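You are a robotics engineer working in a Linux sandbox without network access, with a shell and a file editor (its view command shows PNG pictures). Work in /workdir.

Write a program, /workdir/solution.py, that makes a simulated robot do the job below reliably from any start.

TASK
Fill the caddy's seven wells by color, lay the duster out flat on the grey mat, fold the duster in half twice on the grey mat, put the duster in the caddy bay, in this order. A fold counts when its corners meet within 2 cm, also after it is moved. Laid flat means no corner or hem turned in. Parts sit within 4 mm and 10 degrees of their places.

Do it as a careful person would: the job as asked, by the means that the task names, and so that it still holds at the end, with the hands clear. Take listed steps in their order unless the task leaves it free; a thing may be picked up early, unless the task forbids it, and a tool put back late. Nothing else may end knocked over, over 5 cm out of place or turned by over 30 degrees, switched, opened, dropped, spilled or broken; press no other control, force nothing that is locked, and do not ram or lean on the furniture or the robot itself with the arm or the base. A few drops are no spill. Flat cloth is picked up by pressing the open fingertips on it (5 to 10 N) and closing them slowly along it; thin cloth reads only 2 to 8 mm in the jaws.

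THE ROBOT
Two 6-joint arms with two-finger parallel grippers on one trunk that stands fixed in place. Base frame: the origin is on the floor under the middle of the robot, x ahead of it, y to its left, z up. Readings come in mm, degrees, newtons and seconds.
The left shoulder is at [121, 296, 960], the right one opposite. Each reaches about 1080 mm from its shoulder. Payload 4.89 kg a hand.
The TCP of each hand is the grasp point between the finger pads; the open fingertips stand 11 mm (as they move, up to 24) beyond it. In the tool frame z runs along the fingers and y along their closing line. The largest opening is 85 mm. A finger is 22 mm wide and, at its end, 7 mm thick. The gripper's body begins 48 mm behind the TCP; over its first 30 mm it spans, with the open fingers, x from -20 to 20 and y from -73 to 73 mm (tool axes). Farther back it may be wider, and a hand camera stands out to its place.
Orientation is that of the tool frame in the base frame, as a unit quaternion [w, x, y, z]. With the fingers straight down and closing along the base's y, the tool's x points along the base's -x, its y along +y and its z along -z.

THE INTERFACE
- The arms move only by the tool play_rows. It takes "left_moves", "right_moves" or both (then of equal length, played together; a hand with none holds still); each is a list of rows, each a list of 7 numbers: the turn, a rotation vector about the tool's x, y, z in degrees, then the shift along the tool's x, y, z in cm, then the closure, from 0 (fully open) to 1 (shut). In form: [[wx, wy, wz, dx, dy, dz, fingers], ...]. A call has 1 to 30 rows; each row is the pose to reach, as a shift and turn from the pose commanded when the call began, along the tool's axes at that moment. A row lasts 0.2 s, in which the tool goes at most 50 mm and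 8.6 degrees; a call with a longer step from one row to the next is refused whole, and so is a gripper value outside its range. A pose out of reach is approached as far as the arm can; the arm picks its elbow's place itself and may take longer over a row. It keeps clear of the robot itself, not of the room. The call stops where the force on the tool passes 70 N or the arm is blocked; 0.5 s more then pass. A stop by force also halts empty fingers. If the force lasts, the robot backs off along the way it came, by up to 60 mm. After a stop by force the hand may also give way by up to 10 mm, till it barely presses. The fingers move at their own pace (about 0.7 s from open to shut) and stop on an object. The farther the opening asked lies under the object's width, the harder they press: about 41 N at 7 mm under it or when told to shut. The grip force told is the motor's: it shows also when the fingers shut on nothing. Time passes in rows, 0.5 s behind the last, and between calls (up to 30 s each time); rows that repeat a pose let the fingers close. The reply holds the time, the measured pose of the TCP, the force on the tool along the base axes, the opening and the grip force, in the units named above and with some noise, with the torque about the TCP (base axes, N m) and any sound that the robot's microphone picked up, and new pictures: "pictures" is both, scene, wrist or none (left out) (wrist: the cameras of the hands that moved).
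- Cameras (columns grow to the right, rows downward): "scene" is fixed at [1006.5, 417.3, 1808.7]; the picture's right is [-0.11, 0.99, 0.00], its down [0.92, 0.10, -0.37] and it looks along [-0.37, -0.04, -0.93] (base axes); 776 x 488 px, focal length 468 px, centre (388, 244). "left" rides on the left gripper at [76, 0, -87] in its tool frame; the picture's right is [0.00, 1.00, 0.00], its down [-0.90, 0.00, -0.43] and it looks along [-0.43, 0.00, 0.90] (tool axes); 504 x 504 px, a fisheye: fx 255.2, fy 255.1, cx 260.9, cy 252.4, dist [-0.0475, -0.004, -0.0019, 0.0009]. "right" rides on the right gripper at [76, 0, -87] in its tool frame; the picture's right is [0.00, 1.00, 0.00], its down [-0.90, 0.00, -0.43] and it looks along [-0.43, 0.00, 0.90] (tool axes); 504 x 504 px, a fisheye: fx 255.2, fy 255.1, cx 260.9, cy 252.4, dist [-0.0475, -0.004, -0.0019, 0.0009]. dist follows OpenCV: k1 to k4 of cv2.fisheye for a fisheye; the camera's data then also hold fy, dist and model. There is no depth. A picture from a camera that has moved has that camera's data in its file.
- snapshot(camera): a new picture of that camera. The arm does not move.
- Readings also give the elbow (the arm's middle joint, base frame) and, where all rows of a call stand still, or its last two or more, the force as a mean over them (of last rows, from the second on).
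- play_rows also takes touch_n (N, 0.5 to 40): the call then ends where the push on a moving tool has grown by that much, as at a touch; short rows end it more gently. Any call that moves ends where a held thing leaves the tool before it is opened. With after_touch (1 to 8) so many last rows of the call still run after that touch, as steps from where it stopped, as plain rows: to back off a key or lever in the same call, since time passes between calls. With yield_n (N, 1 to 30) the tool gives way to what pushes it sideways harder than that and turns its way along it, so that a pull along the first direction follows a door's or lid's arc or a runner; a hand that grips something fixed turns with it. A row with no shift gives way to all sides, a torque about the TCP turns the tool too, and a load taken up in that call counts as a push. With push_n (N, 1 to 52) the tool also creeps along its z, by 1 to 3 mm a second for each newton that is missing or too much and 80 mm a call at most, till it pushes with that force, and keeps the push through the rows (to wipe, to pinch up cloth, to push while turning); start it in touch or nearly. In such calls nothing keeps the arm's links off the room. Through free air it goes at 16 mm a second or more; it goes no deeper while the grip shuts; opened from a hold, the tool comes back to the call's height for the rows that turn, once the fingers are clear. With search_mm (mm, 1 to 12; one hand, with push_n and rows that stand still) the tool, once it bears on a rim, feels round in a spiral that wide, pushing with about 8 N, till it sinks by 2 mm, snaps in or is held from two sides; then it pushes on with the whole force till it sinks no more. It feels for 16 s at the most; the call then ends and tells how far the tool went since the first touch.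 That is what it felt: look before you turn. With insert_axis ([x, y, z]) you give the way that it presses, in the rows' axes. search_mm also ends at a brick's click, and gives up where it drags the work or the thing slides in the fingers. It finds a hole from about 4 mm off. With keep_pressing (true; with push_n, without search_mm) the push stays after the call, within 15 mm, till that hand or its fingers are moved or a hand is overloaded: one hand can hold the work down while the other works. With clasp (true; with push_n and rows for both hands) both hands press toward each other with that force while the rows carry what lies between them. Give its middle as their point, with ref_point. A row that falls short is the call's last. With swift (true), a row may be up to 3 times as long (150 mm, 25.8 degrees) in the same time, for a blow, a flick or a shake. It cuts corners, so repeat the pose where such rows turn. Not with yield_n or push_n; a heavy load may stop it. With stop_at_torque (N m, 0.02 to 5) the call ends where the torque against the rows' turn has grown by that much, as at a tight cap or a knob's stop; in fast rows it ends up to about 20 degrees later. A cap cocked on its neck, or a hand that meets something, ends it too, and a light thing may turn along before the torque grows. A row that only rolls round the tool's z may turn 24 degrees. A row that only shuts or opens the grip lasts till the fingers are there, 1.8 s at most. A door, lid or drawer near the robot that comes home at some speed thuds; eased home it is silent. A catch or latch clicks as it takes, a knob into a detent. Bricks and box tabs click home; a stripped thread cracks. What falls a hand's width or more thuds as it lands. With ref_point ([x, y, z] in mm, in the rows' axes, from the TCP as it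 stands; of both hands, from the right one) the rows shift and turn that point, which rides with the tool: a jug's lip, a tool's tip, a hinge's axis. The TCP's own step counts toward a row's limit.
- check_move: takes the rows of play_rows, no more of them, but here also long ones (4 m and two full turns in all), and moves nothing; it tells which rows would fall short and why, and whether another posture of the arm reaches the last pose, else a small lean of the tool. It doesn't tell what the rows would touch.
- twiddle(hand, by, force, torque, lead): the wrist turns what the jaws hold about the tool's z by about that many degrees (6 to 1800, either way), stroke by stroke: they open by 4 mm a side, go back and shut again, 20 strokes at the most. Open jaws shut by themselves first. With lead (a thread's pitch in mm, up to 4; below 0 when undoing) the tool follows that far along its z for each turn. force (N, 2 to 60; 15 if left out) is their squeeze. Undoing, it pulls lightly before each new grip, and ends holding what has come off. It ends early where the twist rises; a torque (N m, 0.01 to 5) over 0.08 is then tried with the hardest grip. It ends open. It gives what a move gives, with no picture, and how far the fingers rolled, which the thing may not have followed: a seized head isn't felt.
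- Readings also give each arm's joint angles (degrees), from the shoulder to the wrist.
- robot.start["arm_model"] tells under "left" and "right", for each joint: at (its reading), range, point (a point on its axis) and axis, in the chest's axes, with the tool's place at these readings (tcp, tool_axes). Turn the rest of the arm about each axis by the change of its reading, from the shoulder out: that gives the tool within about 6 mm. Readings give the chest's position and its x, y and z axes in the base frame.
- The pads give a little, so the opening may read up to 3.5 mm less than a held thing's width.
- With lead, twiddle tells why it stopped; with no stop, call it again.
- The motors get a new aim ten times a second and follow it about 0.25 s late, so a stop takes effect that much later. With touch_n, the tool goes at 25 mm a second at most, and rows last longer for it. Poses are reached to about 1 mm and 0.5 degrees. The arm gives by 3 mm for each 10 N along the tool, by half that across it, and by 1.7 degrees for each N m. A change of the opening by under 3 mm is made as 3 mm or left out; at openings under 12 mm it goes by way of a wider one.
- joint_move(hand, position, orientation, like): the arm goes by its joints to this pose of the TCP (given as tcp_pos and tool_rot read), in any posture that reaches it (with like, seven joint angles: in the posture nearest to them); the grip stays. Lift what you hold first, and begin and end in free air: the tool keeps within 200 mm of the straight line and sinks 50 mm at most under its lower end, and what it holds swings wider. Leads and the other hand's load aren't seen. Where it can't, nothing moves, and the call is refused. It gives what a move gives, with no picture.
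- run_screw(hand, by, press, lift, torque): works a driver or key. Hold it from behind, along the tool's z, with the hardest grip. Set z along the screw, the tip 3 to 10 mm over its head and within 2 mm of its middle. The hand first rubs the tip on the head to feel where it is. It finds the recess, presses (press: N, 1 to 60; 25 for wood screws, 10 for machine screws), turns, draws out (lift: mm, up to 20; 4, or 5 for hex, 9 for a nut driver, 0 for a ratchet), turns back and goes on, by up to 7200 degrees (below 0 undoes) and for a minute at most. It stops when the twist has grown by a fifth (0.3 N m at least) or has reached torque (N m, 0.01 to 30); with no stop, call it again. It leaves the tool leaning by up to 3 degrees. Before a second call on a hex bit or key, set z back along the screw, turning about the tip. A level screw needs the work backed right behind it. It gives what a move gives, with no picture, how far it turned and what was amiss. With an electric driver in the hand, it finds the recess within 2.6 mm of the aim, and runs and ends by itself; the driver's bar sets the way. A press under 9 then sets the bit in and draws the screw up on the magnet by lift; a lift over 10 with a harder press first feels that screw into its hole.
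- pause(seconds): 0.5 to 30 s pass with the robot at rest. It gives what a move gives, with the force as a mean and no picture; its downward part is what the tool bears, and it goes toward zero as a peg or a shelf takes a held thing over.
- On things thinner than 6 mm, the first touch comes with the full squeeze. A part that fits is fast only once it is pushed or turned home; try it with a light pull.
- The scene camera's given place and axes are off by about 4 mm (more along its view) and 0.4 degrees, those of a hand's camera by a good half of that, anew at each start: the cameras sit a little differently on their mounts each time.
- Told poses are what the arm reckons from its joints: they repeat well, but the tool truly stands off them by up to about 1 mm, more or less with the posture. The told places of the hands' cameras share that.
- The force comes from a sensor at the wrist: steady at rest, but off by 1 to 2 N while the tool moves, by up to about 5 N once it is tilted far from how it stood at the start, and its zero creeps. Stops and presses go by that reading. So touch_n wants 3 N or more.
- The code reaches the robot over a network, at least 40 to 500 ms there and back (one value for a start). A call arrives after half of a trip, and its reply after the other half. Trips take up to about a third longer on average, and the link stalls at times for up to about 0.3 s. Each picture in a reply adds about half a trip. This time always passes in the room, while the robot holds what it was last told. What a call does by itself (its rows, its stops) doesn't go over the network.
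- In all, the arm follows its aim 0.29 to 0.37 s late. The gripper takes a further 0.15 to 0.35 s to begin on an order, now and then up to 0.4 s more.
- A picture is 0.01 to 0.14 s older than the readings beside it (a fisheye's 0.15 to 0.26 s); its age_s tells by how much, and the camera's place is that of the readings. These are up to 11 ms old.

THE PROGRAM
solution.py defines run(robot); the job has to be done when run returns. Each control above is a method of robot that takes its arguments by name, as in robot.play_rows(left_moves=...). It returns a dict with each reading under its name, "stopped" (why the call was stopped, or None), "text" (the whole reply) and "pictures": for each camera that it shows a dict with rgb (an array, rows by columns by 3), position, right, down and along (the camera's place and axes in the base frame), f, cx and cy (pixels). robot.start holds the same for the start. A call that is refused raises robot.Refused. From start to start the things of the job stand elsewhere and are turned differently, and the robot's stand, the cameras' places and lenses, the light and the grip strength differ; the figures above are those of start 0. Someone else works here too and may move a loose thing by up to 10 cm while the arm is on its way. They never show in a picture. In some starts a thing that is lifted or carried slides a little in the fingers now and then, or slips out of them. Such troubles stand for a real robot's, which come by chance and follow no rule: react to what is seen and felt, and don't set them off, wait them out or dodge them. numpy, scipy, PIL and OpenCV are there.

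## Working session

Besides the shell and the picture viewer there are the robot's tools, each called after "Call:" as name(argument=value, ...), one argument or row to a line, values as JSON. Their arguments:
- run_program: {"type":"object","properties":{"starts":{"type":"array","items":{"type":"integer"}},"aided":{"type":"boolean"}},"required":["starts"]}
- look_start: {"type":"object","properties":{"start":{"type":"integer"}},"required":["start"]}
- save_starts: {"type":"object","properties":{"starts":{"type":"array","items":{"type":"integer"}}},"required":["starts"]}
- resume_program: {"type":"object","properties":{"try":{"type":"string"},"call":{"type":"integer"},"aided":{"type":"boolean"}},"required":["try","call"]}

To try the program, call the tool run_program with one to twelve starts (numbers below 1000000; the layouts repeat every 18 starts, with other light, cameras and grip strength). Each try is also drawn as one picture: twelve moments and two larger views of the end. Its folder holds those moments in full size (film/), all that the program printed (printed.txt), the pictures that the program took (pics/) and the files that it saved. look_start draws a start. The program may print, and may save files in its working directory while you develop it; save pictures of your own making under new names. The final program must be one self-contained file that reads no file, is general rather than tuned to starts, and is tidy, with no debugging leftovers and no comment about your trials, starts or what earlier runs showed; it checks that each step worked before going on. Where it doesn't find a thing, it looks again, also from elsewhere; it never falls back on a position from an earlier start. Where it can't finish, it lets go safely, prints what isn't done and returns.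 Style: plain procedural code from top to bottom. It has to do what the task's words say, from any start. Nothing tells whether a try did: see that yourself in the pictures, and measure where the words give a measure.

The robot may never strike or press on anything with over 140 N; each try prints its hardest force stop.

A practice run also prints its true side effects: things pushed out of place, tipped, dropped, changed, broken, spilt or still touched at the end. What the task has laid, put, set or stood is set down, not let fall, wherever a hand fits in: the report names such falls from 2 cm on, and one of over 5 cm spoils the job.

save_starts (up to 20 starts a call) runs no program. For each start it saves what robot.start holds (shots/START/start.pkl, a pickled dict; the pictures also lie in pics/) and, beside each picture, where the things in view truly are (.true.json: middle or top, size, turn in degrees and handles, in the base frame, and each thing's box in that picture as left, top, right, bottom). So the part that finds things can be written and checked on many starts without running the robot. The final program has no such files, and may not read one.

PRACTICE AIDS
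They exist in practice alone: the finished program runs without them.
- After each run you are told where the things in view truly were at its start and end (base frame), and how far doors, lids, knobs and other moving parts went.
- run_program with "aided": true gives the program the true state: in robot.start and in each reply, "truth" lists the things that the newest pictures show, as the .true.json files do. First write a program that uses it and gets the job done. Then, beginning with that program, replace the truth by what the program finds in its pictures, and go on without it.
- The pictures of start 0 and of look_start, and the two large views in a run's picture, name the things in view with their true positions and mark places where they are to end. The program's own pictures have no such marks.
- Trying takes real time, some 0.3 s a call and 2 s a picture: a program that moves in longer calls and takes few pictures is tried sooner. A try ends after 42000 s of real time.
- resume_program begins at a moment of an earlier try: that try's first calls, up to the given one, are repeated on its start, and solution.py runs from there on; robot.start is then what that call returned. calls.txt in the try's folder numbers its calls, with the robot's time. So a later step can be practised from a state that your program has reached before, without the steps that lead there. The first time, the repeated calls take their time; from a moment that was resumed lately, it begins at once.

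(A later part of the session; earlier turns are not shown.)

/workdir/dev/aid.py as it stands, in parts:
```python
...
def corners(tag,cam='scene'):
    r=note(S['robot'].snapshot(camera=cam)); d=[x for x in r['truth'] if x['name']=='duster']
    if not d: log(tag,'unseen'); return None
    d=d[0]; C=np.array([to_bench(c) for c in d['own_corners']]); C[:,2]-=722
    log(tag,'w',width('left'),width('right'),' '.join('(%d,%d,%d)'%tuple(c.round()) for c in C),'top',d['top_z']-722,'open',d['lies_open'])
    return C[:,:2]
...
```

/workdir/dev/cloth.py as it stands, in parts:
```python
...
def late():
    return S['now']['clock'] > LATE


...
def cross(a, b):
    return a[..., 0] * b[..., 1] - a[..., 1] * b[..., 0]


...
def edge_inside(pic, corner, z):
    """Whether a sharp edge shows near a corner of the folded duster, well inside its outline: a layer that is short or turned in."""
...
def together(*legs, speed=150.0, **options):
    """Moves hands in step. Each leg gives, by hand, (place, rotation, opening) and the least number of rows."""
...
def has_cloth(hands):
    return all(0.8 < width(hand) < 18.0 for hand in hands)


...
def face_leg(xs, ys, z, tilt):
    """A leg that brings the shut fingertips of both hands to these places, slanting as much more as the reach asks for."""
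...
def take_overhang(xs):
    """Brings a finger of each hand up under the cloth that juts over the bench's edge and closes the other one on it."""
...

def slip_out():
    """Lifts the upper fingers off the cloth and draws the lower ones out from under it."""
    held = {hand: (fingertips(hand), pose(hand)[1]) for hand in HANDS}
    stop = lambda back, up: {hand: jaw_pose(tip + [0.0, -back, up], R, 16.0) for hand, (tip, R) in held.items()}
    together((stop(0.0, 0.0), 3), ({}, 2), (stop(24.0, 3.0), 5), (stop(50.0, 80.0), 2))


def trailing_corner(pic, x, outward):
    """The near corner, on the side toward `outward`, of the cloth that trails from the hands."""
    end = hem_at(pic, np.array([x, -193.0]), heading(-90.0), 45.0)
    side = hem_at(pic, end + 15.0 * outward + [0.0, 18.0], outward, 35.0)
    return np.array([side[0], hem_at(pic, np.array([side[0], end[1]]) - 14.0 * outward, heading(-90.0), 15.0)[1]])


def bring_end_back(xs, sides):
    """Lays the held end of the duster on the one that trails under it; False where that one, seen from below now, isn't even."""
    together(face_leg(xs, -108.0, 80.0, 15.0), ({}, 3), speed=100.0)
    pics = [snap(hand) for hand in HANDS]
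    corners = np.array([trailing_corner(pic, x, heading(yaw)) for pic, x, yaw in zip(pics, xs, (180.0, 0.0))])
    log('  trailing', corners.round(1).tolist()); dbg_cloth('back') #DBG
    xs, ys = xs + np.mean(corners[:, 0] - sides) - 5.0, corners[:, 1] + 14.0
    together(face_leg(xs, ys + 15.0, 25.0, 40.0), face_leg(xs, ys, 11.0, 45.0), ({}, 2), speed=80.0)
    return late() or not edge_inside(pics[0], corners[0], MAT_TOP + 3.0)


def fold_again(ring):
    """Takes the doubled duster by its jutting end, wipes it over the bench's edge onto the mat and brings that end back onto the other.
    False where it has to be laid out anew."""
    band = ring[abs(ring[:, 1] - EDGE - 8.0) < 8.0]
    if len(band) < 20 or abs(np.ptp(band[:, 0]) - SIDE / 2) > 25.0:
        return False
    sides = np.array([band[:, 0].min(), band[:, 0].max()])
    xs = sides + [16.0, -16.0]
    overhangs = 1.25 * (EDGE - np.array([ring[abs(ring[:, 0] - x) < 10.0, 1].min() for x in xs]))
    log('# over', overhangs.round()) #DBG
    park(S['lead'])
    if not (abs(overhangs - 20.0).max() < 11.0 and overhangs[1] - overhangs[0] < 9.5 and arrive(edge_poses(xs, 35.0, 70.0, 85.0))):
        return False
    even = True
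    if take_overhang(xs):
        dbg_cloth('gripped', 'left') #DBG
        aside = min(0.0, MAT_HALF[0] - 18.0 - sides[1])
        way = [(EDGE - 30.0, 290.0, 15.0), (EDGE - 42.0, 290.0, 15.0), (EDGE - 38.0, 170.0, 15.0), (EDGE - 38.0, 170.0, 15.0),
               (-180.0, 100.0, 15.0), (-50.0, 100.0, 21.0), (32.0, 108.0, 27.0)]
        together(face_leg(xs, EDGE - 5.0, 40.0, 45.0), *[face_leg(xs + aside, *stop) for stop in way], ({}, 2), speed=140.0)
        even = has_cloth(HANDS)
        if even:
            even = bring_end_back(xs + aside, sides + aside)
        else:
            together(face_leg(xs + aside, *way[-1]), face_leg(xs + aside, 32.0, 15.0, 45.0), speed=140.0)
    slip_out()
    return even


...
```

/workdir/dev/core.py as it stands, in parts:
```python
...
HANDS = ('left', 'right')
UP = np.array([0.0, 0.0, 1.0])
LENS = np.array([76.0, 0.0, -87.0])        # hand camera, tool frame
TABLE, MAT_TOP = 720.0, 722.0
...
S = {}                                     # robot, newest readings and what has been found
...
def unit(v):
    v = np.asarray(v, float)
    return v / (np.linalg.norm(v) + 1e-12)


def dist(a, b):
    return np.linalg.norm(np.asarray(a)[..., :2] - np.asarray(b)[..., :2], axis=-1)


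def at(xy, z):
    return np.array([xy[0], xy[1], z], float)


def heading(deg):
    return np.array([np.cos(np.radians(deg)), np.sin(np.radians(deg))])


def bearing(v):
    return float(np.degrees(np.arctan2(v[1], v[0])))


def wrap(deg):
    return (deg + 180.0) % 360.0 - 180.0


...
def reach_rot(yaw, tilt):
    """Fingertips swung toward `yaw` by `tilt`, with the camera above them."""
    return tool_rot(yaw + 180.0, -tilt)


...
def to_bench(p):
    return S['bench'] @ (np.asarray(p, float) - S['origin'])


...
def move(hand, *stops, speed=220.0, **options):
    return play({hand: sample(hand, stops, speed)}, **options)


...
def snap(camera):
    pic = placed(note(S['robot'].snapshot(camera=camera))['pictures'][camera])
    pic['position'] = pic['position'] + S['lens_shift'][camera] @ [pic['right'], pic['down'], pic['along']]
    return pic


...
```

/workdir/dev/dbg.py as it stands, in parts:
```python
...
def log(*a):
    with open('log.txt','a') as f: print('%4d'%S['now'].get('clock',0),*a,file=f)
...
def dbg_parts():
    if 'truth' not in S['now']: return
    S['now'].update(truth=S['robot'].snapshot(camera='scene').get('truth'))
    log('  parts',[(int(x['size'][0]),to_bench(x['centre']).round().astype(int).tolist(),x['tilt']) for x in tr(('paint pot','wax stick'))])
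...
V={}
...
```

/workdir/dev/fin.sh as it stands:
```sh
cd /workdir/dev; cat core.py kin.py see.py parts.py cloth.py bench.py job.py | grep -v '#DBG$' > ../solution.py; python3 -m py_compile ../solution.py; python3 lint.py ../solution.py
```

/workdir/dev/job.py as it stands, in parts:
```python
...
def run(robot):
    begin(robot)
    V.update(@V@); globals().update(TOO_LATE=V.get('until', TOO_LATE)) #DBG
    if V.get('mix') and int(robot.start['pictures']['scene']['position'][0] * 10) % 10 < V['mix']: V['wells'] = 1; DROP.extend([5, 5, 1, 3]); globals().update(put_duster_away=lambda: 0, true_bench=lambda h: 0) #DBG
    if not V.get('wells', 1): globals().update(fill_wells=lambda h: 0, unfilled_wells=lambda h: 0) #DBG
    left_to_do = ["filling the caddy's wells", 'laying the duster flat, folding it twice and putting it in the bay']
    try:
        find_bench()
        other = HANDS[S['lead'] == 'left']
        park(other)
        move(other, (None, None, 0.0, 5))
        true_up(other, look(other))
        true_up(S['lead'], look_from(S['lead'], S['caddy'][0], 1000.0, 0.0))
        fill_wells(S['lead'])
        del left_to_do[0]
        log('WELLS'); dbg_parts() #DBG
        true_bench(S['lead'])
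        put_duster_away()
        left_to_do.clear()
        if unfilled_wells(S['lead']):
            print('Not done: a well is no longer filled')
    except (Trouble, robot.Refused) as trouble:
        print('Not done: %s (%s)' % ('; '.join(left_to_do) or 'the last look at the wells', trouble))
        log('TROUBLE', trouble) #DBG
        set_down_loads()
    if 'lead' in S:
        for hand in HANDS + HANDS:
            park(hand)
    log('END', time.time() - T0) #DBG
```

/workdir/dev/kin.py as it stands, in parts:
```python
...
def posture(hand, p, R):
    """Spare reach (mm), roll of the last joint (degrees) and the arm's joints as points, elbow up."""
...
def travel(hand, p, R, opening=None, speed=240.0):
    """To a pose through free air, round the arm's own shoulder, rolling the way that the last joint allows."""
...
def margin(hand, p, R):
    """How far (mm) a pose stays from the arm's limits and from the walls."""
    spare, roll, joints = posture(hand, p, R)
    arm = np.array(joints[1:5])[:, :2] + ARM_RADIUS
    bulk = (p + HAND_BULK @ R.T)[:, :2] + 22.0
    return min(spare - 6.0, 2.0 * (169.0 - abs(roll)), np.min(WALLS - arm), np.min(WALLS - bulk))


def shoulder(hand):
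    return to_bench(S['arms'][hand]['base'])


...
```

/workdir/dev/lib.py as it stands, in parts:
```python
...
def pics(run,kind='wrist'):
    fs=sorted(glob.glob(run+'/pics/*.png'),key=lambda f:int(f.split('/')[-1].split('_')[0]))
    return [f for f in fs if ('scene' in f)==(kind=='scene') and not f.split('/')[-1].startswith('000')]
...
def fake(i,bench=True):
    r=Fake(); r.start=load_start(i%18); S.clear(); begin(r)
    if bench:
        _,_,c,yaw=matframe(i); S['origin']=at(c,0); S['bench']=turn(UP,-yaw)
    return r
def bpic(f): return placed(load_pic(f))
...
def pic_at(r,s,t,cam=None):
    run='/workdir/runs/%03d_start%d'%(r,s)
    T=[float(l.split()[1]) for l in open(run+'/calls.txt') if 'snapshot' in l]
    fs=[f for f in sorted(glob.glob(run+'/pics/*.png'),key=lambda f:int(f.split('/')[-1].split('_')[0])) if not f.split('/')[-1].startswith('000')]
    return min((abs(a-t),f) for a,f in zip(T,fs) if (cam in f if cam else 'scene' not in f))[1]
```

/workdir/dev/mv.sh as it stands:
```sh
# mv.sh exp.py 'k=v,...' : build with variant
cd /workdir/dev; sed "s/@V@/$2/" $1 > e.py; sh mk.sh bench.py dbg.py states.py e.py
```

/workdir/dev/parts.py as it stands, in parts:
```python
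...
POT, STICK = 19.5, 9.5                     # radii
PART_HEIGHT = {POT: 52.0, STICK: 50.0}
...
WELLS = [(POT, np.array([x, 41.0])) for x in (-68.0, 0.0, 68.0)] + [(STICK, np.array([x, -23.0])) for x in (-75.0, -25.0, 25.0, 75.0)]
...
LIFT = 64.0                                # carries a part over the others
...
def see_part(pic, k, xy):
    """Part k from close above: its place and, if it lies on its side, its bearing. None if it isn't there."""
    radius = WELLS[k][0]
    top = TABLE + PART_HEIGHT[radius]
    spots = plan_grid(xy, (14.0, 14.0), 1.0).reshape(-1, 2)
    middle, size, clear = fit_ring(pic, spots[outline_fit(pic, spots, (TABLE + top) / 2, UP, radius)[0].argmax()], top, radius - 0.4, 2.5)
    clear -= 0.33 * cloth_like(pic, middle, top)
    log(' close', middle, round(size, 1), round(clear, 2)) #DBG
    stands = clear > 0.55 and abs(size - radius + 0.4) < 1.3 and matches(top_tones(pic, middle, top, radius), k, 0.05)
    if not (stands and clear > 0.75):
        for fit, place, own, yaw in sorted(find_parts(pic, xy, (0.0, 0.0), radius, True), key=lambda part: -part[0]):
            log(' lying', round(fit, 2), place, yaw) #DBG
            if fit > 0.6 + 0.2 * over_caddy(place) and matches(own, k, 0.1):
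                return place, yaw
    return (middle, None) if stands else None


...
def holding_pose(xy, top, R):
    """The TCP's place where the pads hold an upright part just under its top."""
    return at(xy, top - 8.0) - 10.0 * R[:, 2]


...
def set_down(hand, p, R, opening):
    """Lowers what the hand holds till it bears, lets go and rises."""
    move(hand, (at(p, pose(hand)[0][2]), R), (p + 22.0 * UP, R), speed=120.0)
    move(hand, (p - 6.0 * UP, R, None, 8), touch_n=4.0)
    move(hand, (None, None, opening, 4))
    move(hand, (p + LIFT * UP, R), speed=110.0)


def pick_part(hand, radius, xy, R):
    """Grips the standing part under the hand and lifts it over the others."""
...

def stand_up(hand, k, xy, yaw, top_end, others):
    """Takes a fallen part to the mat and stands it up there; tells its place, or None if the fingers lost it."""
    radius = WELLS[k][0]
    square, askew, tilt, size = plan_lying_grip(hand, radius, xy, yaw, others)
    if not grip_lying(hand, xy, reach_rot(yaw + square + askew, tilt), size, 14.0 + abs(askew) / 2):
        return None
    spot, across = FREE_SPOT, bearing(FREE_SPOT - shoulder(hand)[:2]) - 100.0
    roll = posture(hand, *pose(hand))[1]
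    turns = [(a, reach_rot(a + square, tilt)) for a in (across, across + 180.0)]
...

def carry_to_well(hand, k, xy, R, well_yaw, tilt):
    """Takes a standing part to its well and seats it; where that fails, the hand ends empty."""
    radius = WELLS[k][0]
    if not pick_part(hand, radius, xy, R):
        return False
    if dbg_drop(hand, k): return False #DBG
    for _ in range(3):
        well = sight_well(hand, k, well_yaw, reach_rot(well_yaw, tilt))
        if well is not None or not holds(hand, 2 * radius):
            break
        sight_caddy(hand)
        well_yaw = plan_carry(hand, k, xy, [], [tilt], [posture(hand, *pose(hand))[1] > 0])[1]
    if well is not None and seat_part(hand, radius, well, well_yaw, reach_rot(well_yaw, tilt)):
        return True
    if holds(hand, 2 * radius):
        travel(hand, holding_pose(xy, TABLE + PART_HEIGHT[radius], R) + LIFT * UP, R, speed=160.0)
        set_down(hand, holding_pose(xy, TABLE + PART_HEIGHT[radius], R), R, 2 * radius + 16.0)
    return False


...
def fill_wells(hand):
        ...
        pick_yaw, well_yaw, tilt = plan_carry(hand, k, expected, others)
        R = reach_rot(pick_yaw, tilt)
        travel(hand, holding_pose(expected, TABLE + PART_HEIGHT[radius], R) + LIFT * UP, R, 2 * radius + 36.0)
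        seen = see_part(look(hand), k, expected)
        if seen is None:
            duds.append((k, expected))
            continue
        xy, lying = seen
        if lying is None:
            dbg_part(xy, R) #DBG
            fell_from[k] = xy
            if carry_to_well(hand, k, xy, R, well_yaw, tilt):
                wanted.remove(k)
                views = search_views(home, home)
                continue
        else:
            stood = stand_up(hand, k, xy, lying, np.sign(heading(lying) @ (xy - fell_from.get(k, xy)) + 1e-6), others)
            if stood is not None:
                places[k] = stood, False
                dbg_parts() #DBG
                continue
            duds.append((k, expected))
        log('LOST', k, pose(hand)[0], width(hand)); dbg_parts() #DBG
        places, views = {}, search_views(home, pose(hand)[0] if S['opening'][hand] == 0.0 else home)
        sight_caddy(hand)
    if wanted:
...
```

View /workdir/my/a.png

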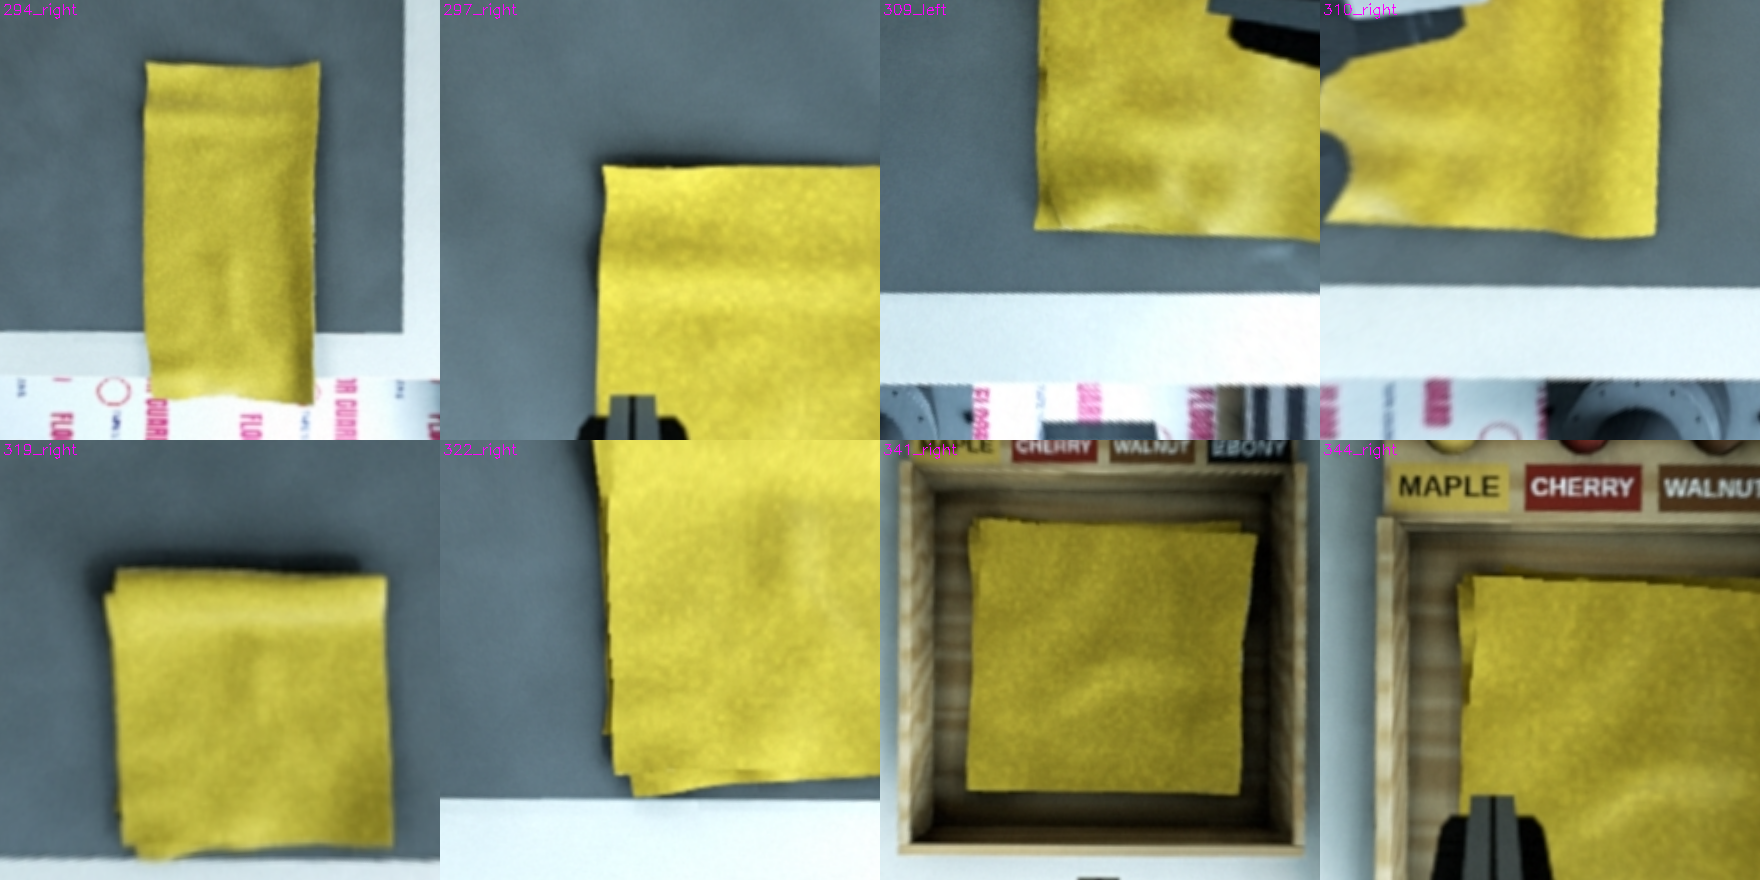

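```bash
cd /workdir/dev; cat t84.py; cat > t94.py <<'E'
import sys,glob,re,numpy as np
for r in sys.argv[1:]:
  for f in sorted(glob.glob('/workdir/runs/%s_start*/log.txt'%r)):
    s=int(f.split('start')[1].split('/')[0]); L=open(f).read().split('\n')
    C=lambda l:np.array([[int(x) for x in m.split(',')] for m in re.findall(r'\((-?\d+,-?\d+,-?\d+)\)',l)])
    for i,l in enumerate(L):
        if 'trailing' in l:
            tr=eval(l.split('trailing')[1]); b=C(L[i+1]); 
            nx=[m for m in L[i+2:i+8] if 'TRUE survey' in m]; cl=[m for m in L[i+2:i+9] if ' close ' in m]
            if not nx or not len(b): continue
            p=C(nx[0]); 
            if not len(p): continue
            o=np.argsort(b[:,2]); lo=o[:2]; hi=o[2:]
            q=eval(re.search(r'\[\[.*\]\]',cl[0]).group(0)) if cl else None
            qq=min(q,key=lambda c:c[0]+c[1]) if q else None
            print(r,s,'D' if s%18 in(0,2,4,5,8,11,13,17) else 'H','z',b[lo,2],'moved',(p[lo]-b[lo])[:,:2].tolist(),'top-bottom',(p[hi]-p[lo[0]])[:,:2].tolist(),'all',int(np.linalg.norm(p[:,None]-p,axis=2).max()),'seen dy',qq and round(qq[1]-tr[0][1]))
E
python3 t94.py 159 160 161 162 163
```

```text
import glob,re,sys,numpy as np
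for r in sys.argv[1:]:
  for d in sorted(glob.glob('/workdir/runs/%s_start*'%r)):
    s=int(d.split('start')[1]); L=open(d+'/log.txt').read().split('\n'); st=None
    for l in L:
        C=np.array(re.findall(r'\((-?\d+),(-?\d+),(-?\d+)\)',l),int)
        if 'TRUE flat' in l: st='f'; F=C; o='%d %s'%(s,'HD'[s%18 in (0,2,4,5,8,11,13,17)])
        elif 'TRUE survey' in l and st=='f':
            k=np.argsort(C[:,1]); n=sorted(k[:2],key=lambda i:C[i,2]); f=[j for i in n for j in k[2:] if abs(i-j)!=2]; st='d'
            if len(f)!=2: st=None; continue
            v=lambda a,b:'(%3d %3d %3d)'%tuple(C[a]-C[b])
            o+=' dbl near'+v(n[1],n[0])+' far'+v(f[1],f[0])
        elif 'TRUE gripped' in l and st=='d' and len(C): o+=' grip'+v(n[1],n[0])
        elif 'TRUE packet' in l and st=='d': 
            o+=' P rel far0:'+v(f[1],f[0])+v(n[1],f[0])+v(n[0],f[0])+' '+l.split('all')[1].split()[0]; st='p'
        elif 'TRUE stowed' in l and st=='p': o+=' B'+v(f[1],f[0])+v(n[1],f[0])+v(n[0],f[0])+l.split('all')[1].split()[0]; print(o); st=None
159 222 H z [1 1] moved [[0, 0], [-3, -6]] top-bottom [[2, -14], [-5, -13]] all 19 seen dy None
159 222 H z [1 3] moved [[0, 0], [0, -2]] top-bottom [[0, -9], [4, -8]] all 14 seen dy -8
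159 223 H z [ 1 18] moved [[0, -3], [-1, -7]] top-bottom [[2, 8], [3, -4]] all 20 seen dy -8
159 224 D z [1 2] moved [[0, 0], [1, -2]] top-bottom [[-7, -8], [-8, -10]] all 14 seen dy -10
159 224 D z [4 6] moved [[0, 0], [0, -2]] top-bottom [[-9, -6], [15, -21]] all 29 seen dy -22
159 225 H z [1 9] moved [[0, 0], [-2, -2]] top-bottom [[-2, -6], [3, -9]] all 11 seen dy -7
159 226 H z [ 1 17] moved [[-1, -1], [-3, -5]] top-bottom [[1, -10], [-2, -10]] all 17 seen dy -4
159 227 D z [1 3] moved [[0, 1], [-1, -1]] top-bottom [[5, -11], [11, -19]] all 22 seen dy -19
159 228 H z [1 1] moved [[0, 0], [-3, -3]] top-bottom [[-2, -6], [-3, -4]] all 10 seen dy -3
159 229 D z [1 2] moved [[0, 0], [-1, -1]] top-bottom [[-1, -6], [5, -9]] all 13 seen dy -10
159 229 D z [1 1] moved [[-1, 0], [-2, -9]] top-bottom [[5, -15], [0, -17]] all 18 seen dy -13
159 230 H z [ 1 16] moved [[0, 0], [-4, -11]] top-bottom [[1, -7], [7, -8]] all 10 seen dy -8
159 230 H z [1 4] moved [[0, 0], [-1, 0]] top-bottom [[4, 22], [12, 2]] all 32 seen dy -6
159 231 H z [1 2] moved [[0, 0], [-1, -3]] top-bottom [[0, -6], [-3, -6]] all 13 seen dy -2
159 232 H z [ 1 13] moved [[0, 0], [1, -2]] top-bottom [[-6, 2], [0, -5]] all 23 seen dy -3
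160 235 H z [2 3] moved [[0, 0], [0, -1]] top-bottom [[-2, -17], [-1, -20]] all 21 seen dy -6
160 237 H z [3 4] moved [[-5, -6], [0, 0]] top-bottom [[-8, -7], [-6, -10]] all 13 seen dy -5
160 240 H z [1 2] moved [[0, 0], [0, -4]] top-bottom [[2, -10], [3, -15]] all 15 seen dy -10
163 246 H z [1 2] moved [[0, 0], [-1, -2]] top-bottom [[-4, -8], [-1, -14]] all 14 seen dy -18
163 247 D z [1 2] moved [[0, 0], [0, -1]] top-bottom [[4, -12], [8, -13]] all 15 seen dy -20
163 248 H z [1 4] moved [[0, 0], [0, 0]] top-bottom [[-7, -2], [-5, -5]] all 8 seen dy -6
163 249 H z [1 2] moved [[0, 0], [0, -1]] top-bottom [[0, -13], [9, -17]] all 21 seen dy -12
163 250 H z [5 5] moved [[0, -1], [1, -3]] top-bottom [[1, -9], [8, -13]] all 17 seen dy -14
163 251 D z [1 2] moved [[0, 0], [0, -1]] top-bottom [[-3, -7], [4, -11]] all 12 seen dy -14
163 252 D z [1 2] moved [[0, 0], [0, 0]] top-bottom [[4, -12], [8, -12]] all 15 seen dy -15
163 253 H z [1 5] moved [[0, 0], [0, 0]] top-bottom [[-5, -8], [-10, -8]] all 14 seen dy -10
163 254 D z [1 2] moved [[0, 0], [-1, -2]] top-bottom [[1, -9], [3, -11]] all 12 seen dy -13
163 255 H z [1 6] moved [[0, 0], [1, -4]] top-bottom [[-10, 2], [-3, -1]] all 11 seen dy -5
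163 255 H z [1 2] moved [[-1, 1], [-1, 0]] top-bottom [[4, -10], [10, -15]] all 20 seen dy -12
163 256 D z [1 5] moved [[0, 0], [0, -2]] top-bottom [[5, -14], [1, -13]] all 16 seen dy -18
163 257 D z [1 2] moved [[0, 0], [0, -2]] top-bottom [[-1, -11], [3, -12]] all 12 seen dy -14
```

```bash
cd /workdir/dev; python3 t84.py 159 160 163; ls ../runs | cut -d_ -f1 | uniq | tail -20 | tr '\n' ' '
```

```text
222 H dbl near(  4   0  18) far(-14  21  12) grip(  3  -1   1) P rel far0:( -1  -2  -1)(  3 -10  10)( -1 -11   0) 14 B(  1   3   0)( -5  -7  13)( -7  -2   3)17
224 D dbl near(  0   0   2) far(  0  -4   9) grip( -1   0   0) P rel far0:( -2   0  -1)( -9  -8   3)(-10 -10   0) 13 B(  1   1   0)( 18  23   5)( -3  11   1)29
225 H dbl near( -4  -2   5) far( -6   2   5) grip( -4   0   1) P rel far0:( -6  -2  -2)( -8  -8   2)( -3 -11  -2) 11 B(  4   5  -1)( -5   3   3)( -7   3   0)11
226 H dbl near( -3  -3   1) far( -6  -8   7) grip( -4  -2   2) P rel far0:( -3   1  -6)( -5  -9   8)( -2  -9   6) 17 B(  2   3  -8)( -2   5   5)( -2   3   3)13
227 D dbl near(-10   8  10) far(  2   4  15) grip( -9   5  -3) P rel far0:( -2  -2  -1)(  3 -13   5)(  9 -21  -1) 22 B(  0   4  -1)( -5  -8   7)(-10  -8   1)16
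229 D dbl near( -7   5   0) far( -9  -3   3) grip( -5   4  -3) P rel far0:( -4   1  -1)( -5  -5   6)(  1  -8   8) 13 B(  3   2   0)( 26  21   1)(  0   1   8)33
229 D dbl near( -6  -6   6) far( -5  -9   3) grip( -2  -7   7) P rel far0:( -4  15   0)( -4  -2   7)(  1   0   2) 18 B(  3   3   0)(  1   5   7)(  1   0   4)8
230 H dbl near( -8   2   2) far( -9   4  10) grip( -7   0   1) P rel far0:( -5  -1  -2)( -4  -8   0)(  2  -9  -1) 10 B(  1   7  -6)( -6 -15  -3)( -5  -3   0)23
230 H dbl near(-10 -16  27) far( -6  -7  12) grip(-13  13  -1) P rel far0:( -5  -1  -1)( -1  21  23)(  7   1   0) 32 B(  1   5  -1)( 17   4  22)( 13  -9   1)28
231 H dbl near( -3  -6  10) far(-22  -2   7) grip( -1  -2   1) P rel far0:( -9   3   0)(-12  -3   4)( -9  -3   0) 12 B(  3   7   0)( -2   6   5)(  0   6   0)8
232 H dbl near( -5   3   2) far(-16  11  13) grip( -5   2   0) P rel far0:(-13 -14  -2)(-19 -12  -2)(-13 -19  -2) 23 B(-12  15  -2)(-15  12   0)(-17  12  -1)20
235 H dbl near(  5  -7   4) far( -7  -9   1) grip(  6  -7   6) P rel far0:( -8   8   0)( -9 -12   8)(-10  -9   5) 21 B(  3   5  -1)( -1   7  10)(  0   8   5)12
237 H dbl near( -5   7   2) far(-10  11  -3) grip( -1   2  -1) P rel far0:( -2  -1  -1)( -8  -7   6)( -6 -10   7) 13 B(  2   2   0)( -5  -2   7)( -8  -1   7)12
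240 H dbl near(  1   1   7) far( -4   3   2) grip(  0   2  -1) P rel far0:( -5   1  -1)( -3  -9   0)( -2 -14  -1) 15 B(  2   6  -1)( -6  -4   2)( -8  -1   0)13
246 H dbl near( -1   0  23) far( -4   1   2) grip( -1   3  -1) P rel far0:( -2   0  -1)( -6  -8   3)( -3 -14  -1) 14 B(  2   3   0)( -4  -4   1)( -6   1   0)9
247 D dbl near( -7  -7  14) far( -1   4   7) grip( -6   1   1) P rel far0:( -2   0   0)(  2 -12   7)(  6 -13   0) 15 B(  0   4   0)( -7  -8   9)( -7  -8   1)16
248 H dbl near( -4  -2  10) far(  2  -6  13) grip( -1   1   0) P rel far0:( -1  -1  -2)( -8  -3   2)( -6  -6  -2) 8 B(  2   2   0)(  0   5   4)(  0   5   0)6
249 H dbl near( -8  -6  21) far( -1   5   2) grip(-10   1   0) P rel far0:( -1  -3  -1)( -1 -16   6)(  8 -20  -1) 21 B( -1   1  -1)( -8  -6   9)( -9  -8   0)14
250 H dbl near( -8   4   2) far( -3  -2   0) grip( -7   2  -1) P rel far0:(  2  -1   0)(  3 -10  -1)( 10 -14  -1) 16 B(  2  -1  -1)( -7 -12  -1)( -5 -10  -1)14
251 D dbl near( -7  -2  14) far( -6   3   7) grip( -7   2   0) P rel far0:( -3  -1  -1)( -6  -8   1)(  1 -12  -1) 12 B(  0   5  -1)( -5  -1   1)( -5  -3   0)9
252 D dbl near( -4  -5  26) far( -2   3   9) grip( -6   1   1) P rel far0:( -3  -3  -1)(  1 -15   4)(  5 -15  -1) 15 B( -1   5  -1)(-10  -7   6)(-10  -8   0)16
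253 H dbl near( -6  -5  10) far(  1  -3   1) grip( -6  -3   2) P rel far0:(  2   1  -1)( -8  -7   6)( -3  -7   2) 14 B(  2  -1  -1)(  0  11   8)(  2   6   2)15
254 D dbl near(  1  -3  14) far( -5   3   4) grip(  0   0   1) P rel far0:( -5  -1  -1)( -4 -10   1)( -2 -12  -1) 12 B(  1   5  -1)( -4  -4   2)( -4  -3   0)10
255 H dbl near( -9   5   2) far( -3  -2   1) grip(-11   3  -1) P rel far0:( -2   1   0)(  2  -9   7)(  8 -14   9) 20 B(  1   2   0)( -9  -5   6)(-10  -6   5)14
256 D dbl near( -7  -3   5) far(  0   2   8) grip( -5   0   1) P rel far0:( -1  -1  -4)(  0 -14  -4)(  4 -15  -4) 15 B(  1   4  -3)( -8  -6  -1)( -7  -7  -2)13
257 D dbl near( -5  -1  10) far( -2   1   1) grip( -6   0   0) P rel far0:(  0   1   0)( -1 -10   3)(  3 -11   0) 12 B(  1   2   0)( -5  -5   4)( -6  -5   4)10
146 147 148 149 150 151 152 153 154 155 156 157 158 159 160 161 162 163 164 165 
```

```bash
cd /workdir/dev; cat > t95.py <<'E'
from lib import *
r,s=164,262
fake(s)
for t in (205.3,281.5,358,384.1,410.5,487.9,514,592.4,820.9,891.5):
    p=bpic(pic_at(r,s,t)); y=p['right']; z=unit(0.9026*p['along']-0.4305*p['down']); R=np.column_stack([np.cross(y,z),y,z]); tcp=p['position']-R@LENS
    sp,roll,_=posture('right',tcp,R); print(t,tcp.round(1),'tilt',np.degrees(np.arccos(-z[2])).round(1),'yaw',round(bearing(z)),'spare',round(sp,1),'roll',round(roll))
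for xy in ((93,291),(100,280),(140,290),(220,315)):
  for tilt in (43,48,51,54,57,60):
    print(xy,tilt,max((round(margin('right',holding_pose(np.array(xy),772,reach_rot(y,tilt)),reach_rot(y,tilt)),1),y) for y in range(0,180,3)),max((round(posture('right',holding_pose(np.array(xy),772,reach_rot(y,tilt)),reach_rot(y,tilt))[0],1),y,round(posture('right',holding_pose(np.array(xy),772,reach_rot(y,tilt)),reach_rot(y,tilt))[1])) for y in range(0,180,3)))
print(S['robot'].start['arm_model']['right']['range'],S['robot'].start['arm_model']['right']['at'])
E
python3 t95.py
```

```text
205.3 [109.9 264.8 841.1] tilt 41.7 yaw 96 spare 0.9 roll 175
281.5 [106.6 263.1 842.6] tilt 41.3 yaw 96 spare 0.4 roll 174
358 [107.1 262.3 843.9] tilt 40.8 yaw 96 spare 0.5 roll 174
384.1 [109.1 262.2 846.2] tilt 40.4 yaw 96 spare 0.4 roll 174
410.5 [110.1 263.  847.6] tilt 40.7 yaw 95 spare 0.5 roll 174
487.9 [106.7 262.5 844.5] tilt 41.1 yaw 96 spare 0.8 roll 174
514 [110.4 263.1 846.7] tilt 40.6 yaw 96 spare 0.5 roll 174
592.4 [106.6 262.6 844.4] tilt 41.0 yaw 96 spare 0.6 roll 175
820.9 [112.2 264.6 843.6] tilt 41.1 yaw 96 spare 0.6 roll 174
891.5 [110.1 265.  839.3] tilt 41.6 yaw 96 spare 0.6 roll 175
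(93, 291) 43 (-25.0, 111) (-19.0, 111, -172)
(93, 291) 48 (-18.0, 111) (-12.0, 111, -173)
(93, 291) 51 (-15.1, 111) (-9.1, 111, -173)
(93, 291) 54 (-13.2, 111) (-7.2, 111, -173)
(93, 291) 57 (-12.2, 111) (-6.2, 111, -174)
(93, 291) 60 (-12.3, 111) (-6.3, 111, -174)
(100, 280) 43 (-12.3, 111) (-6.3, 111, -172)
(100, 280) 48 (-5.5, 114) (0.7, 111, -172)
(100, 280) 51 (-2.6, 114) (3.6, 111, -173)
(100, 280) 54 (-1.4, 117) (5.5, 111, -173)
(100, 280) 57 (-0.6, 117) (6.4, 111, -174)
(100, 280) 60 (-2.1, 117) (6.3, 111, -174)
(140, 290) 43 (-9.7, 111) (-3.7, 111, -170)
(140, 290) 48 (-2.9, 111) (3.3, 108, -173)
(140, 290) 51 (-0.4, 114) (6.2, 108, -173)
(140, 290) 54 (0.4, 117) (8.1, 108, -174)
(140, 290) 57 (1.1, 117) (9.0, 108, -174)
(140, 290) 60 (0.8, 117) (8.8, 108, -175)
(220, 315) 43 (-14.2, 105) (-8.2, 105, -171)
(220, 315) 48 (-7.2, 105) (-1.2, 105, -172)
(220, 315) 51 (-4.6, 108) (1.7, 105, -172)
(220, 315) 54 (-2.7, 108) (3.6, 105, -173)
(220, 315) 57 (-2.7, 111) (4.5, 105, -173)
(220, 315) 60 (-3.0, 111) (4.4, 105, -174)
[[-170.0, 170.0], [-95.0, 112.0], [0.0, 0.0], [2.0, 164.0], [-66.0, 273.0], [-170.0, 170.0], [-175.0, 175.0]] [-16.31, 7.45, 0.0, 107.42, 114.82, 90.01, -16.35]
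```

```bash
cd /workdir/dev; mkdir -p bak165; cp *.py bak165/; cat > ed20.py <<'E'
s=open('parts.py').read()
def rep(a,b):
    global s
    assert s.count(a)==1,(s.count(a),a); s=s.replace(a,b)
rep('''def carry_to_well(''','''def draw_nearer(hand, radius, xy):
    """Takes a part at the end of the arm's reach with the very fingertips and sets it down nearer; tells its place, or None."""
    grip = lambda spot, yaw: (holding_pose(spot, TABLE + PART_HEIGHT[radius], reach_rot(yaw, 57.0)), reach_rot(yaw, 57.0))
    free, yaw = max((margin(hand, *grip(xy, a)), a) for a in range(0, 180, 3))
    spot, back = xy + np.clip(free + 3.0, -12.0, 0.0) * heading(yaw), -60.0 * heading(yaw)
    p, R = grip(spot, yaw)
    log(' nearer', xy, round(free, 1), yaw) #DBG
    travel(hand, p + at(back, LIFT + 20.0), R)
    move(hand, (p + LIFT * UP, R))
    if not pick_part(hand, radius, spot, R):
        return None
    set_down(hand, *grip(spot + back, yaw), 2 * radius + 16.0)
    return xy + back


def carry_to_well(''')
rep('''        if lying is None:
            dbg_part''','''        if lying is None and posture(hand, holding_pose(xy, TABLE + PART_HEIGHT[radius], R), R)[0] > 2.0:
            dbg_part''')
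rep('''            stood = stand_up(hand, k, xy, lying, np.sign(heading(lying) @ (xy - fell_from.get(k, xy)) + 1e-6), others)
''','''            stood = draw_nearer(hand, radius, xy) if lying is None else stand_up(hand, k, xy, lying, fell_from.get(k, xy), others)
''')
rep('''def stand_up(hand, k, xy, yaw, top_end, others):''','''def stand_up(hand, k, xy, yaw, fell_from, others):''')
rep('''    radius = WELLS[k][0]
    square, askew''','''    radius, top_end = WELLS[k][0], np.sign(heading(yaw) @ (xy - fell_from) + 1e-6)
    square, askew''')
open('parts.py','w').write(s)

s=open('cloth.py').read()
rep('''    """Lays the held end of the duster on the one that trails under it; False where that one, seen from below now, isn't even."""
    together(face_leg(xs, -108.0, 80.0, 15.0), ({}, 3), speed=100.0)
''','''    """Lays the held end of the duster on the one that trails under it and lets go.
    False where that one, seen from below now, isn't even, or where a layer ends too far beyond it."""
    halfway = face_leg(xs, -108.0, 80.0, 15.0)
    together(halfway, ({}, 3), speed=100.0)
''')
rep('''    return late() or not edge_inside(pics[0], corners[0], MAT_TOP + 3.0)
''','''    slip_out()
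    together(halfway, ({}, 3))
    beyond = corners[0, 1] - trailing_corner(snap('left'), xs[0], heading(180.0))[1]
    log('# beyond', round(beyond, 1)) #DBG
    return late() or (beyond < 24.0 and not edge_inside(pics[0], corners[0], MAT_TOP + 3.0))
''')
rep('''    even = True
    if take_overhang''','''    gripped = take_overhang(xs)
    if gripped:XX''')
s=s.replace('XX(xs):','')
rep('''        even = has_cloth(HANDS)
        if even:
            even = bring_end_back(xs + aside, sides + aside)
        else:
            together(face_leg(xs + aside, *way[-1]), face_leg(xs + aside, 32.0, 15.0, 45.0), speed=140.0)
    slip_out()
    return even
''','''        if has_cloth(HANDS):
            return bring_end_back(xs + aside, sides + aside)
        together(face_leg(xs + aside, *way[-1]), face_leg(xs + aside, 32.0, 15.0, 45.0), speed=140.0)
    slip_out()
    return not gripped
''')
open('cloth.py','w').write(s)

s=open('job.py').read()
rep('''        fill_wells(S['lead'])
''','''        if V.get('far'): dbg_far(S['lead']) #DBG
        fill_wells(S['lead'])
        if V.get('far'): return dbg_parts() #DBG
''')
open('job.py','w').write(s)
open('dbg.py','a').write('''def dbg_far(hand):
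    T=[(to_bench(x['centre'])[:2],POT if 'pot' in x['name'] else STICK) for x in S['robot'].snapshot(camera='scene')['truth'] if x['name'] in('paint pot','wax stick')]
    n=int(S['robot'].start['pictures']['scene']['position'][0]*10)
    xy,radius=max([t for t in T if t[1]==(POT,STICK)[n%3==0]],key=lambda t:dist(t[0],shoulder(hand))); top=TABLE+PART_HEIGHT[radius]
    G=[shoulder(hand)[:2]+(1083+n%7)*heading(a) for a in range(30,125)]
    goal=min([g for g in G if g[1]<(290,322)[n%2] and min(dist(g,t[0]) for t in T if t[0] is not xy)>70],key=lambda g:dist(g,xy))
    grip = lambda spot, yaw: (holding_pose(spot-11*heading(yaw), top, reach_rot(yaw, 57.0)), reach_rot(yaw, 57.0))
    free, yaw = max((margin(hand, *grip(goal, a)), a) for a in range(0, 180, 3)); y0=yaw+wrap(bearing(xy-shoulder(hand)[:2])-bearing(goal-shoulder(hand)[:2]))+6
    p,R=grip(xy,y0); travel(hand,p+120*UP,R,60.0); log('far',xy,goal,radius,free,yaw,margin(hand,p,R),pick_part(hand,radius,xy-11*heading(y0),R))
    p,R=grip(goal,yaw); travel(hand,p+LIFT*UP,R,speed=120.); set_down(hand,p,R,2*radius+16); dbg_parts()
''')
E
python3 ed20.py; sed -n '/^def fold_again/,/^# ---/p' cloth.py; sh mv.sh job.py 'far=1'
```

```text
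def fold_again(ring):
    """Takes the doubled duster by its jutting end, wipes it over the bench's edge onto the mat and brings that end back onto the other.
    False where it has to be laid out anew."""
    band = ring[abs(ring[:, 1] - EDGE - 8.0) < 8.0]
    if len(band) < 20 or abs(np.ptp(band[:, 0]) - SIDE / 2) > 25.0:
        return False
    sides = np.array([band[:, 0].min(), band[:, 0].max()])
    xs = sides + [16.0, -16.0]
    overhangs = 1.25 * (EDGE - np.array([ring[abs(ring[:, 0] - x) < 10.0, 1].min() for x in xs]))
    log('# over', overhangs.round()) #DBG
    park(S['lead'])
    if not (abs(overhangs - 20.0).max() < 11.0 and overhangs[1] - overhangs[0] < 9.5 and arrive(edge_poses(xs, 35.0, 70.0, 85.0))):
        return False
    gripped = take_overhang(xs)
    if gripped:
        dbg_cloth('gripped', 'left') #DBG
        aside = min(0.0, MAT_HALF[0] - 18.0 - sides[1])
        way = [(EDGE - 30.0, 290.0, 15.0), (EDGE - 42.0, 290.0, 15.0), (EDGE - 38.0, 170.0, 15.0), (EDGE - 38.0, 170.0, 15.0),
               (-180.0, 100.0, 15.0), (-50.0, 100.0, 21.0), (32.0, 108.0, 27.0)]
        together(face_leg(xs, EDGE - 5.0, 40.0, 45.0), *[face_leg(xs + aside, *stop) for stop in way], ({}, 2), speed=140.0)
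        if has_cloth(HANDS):
            return bring_end_back(xs + aside, sides + aside)
        together(face_leg(xs + aside, *way[-1]), face_leg(xs + aside, 32.0, 15.0, 45.0), speed=140.0)
    slip_out()
    return not gripped


# ---------------------------------------------------------------- stowing
```

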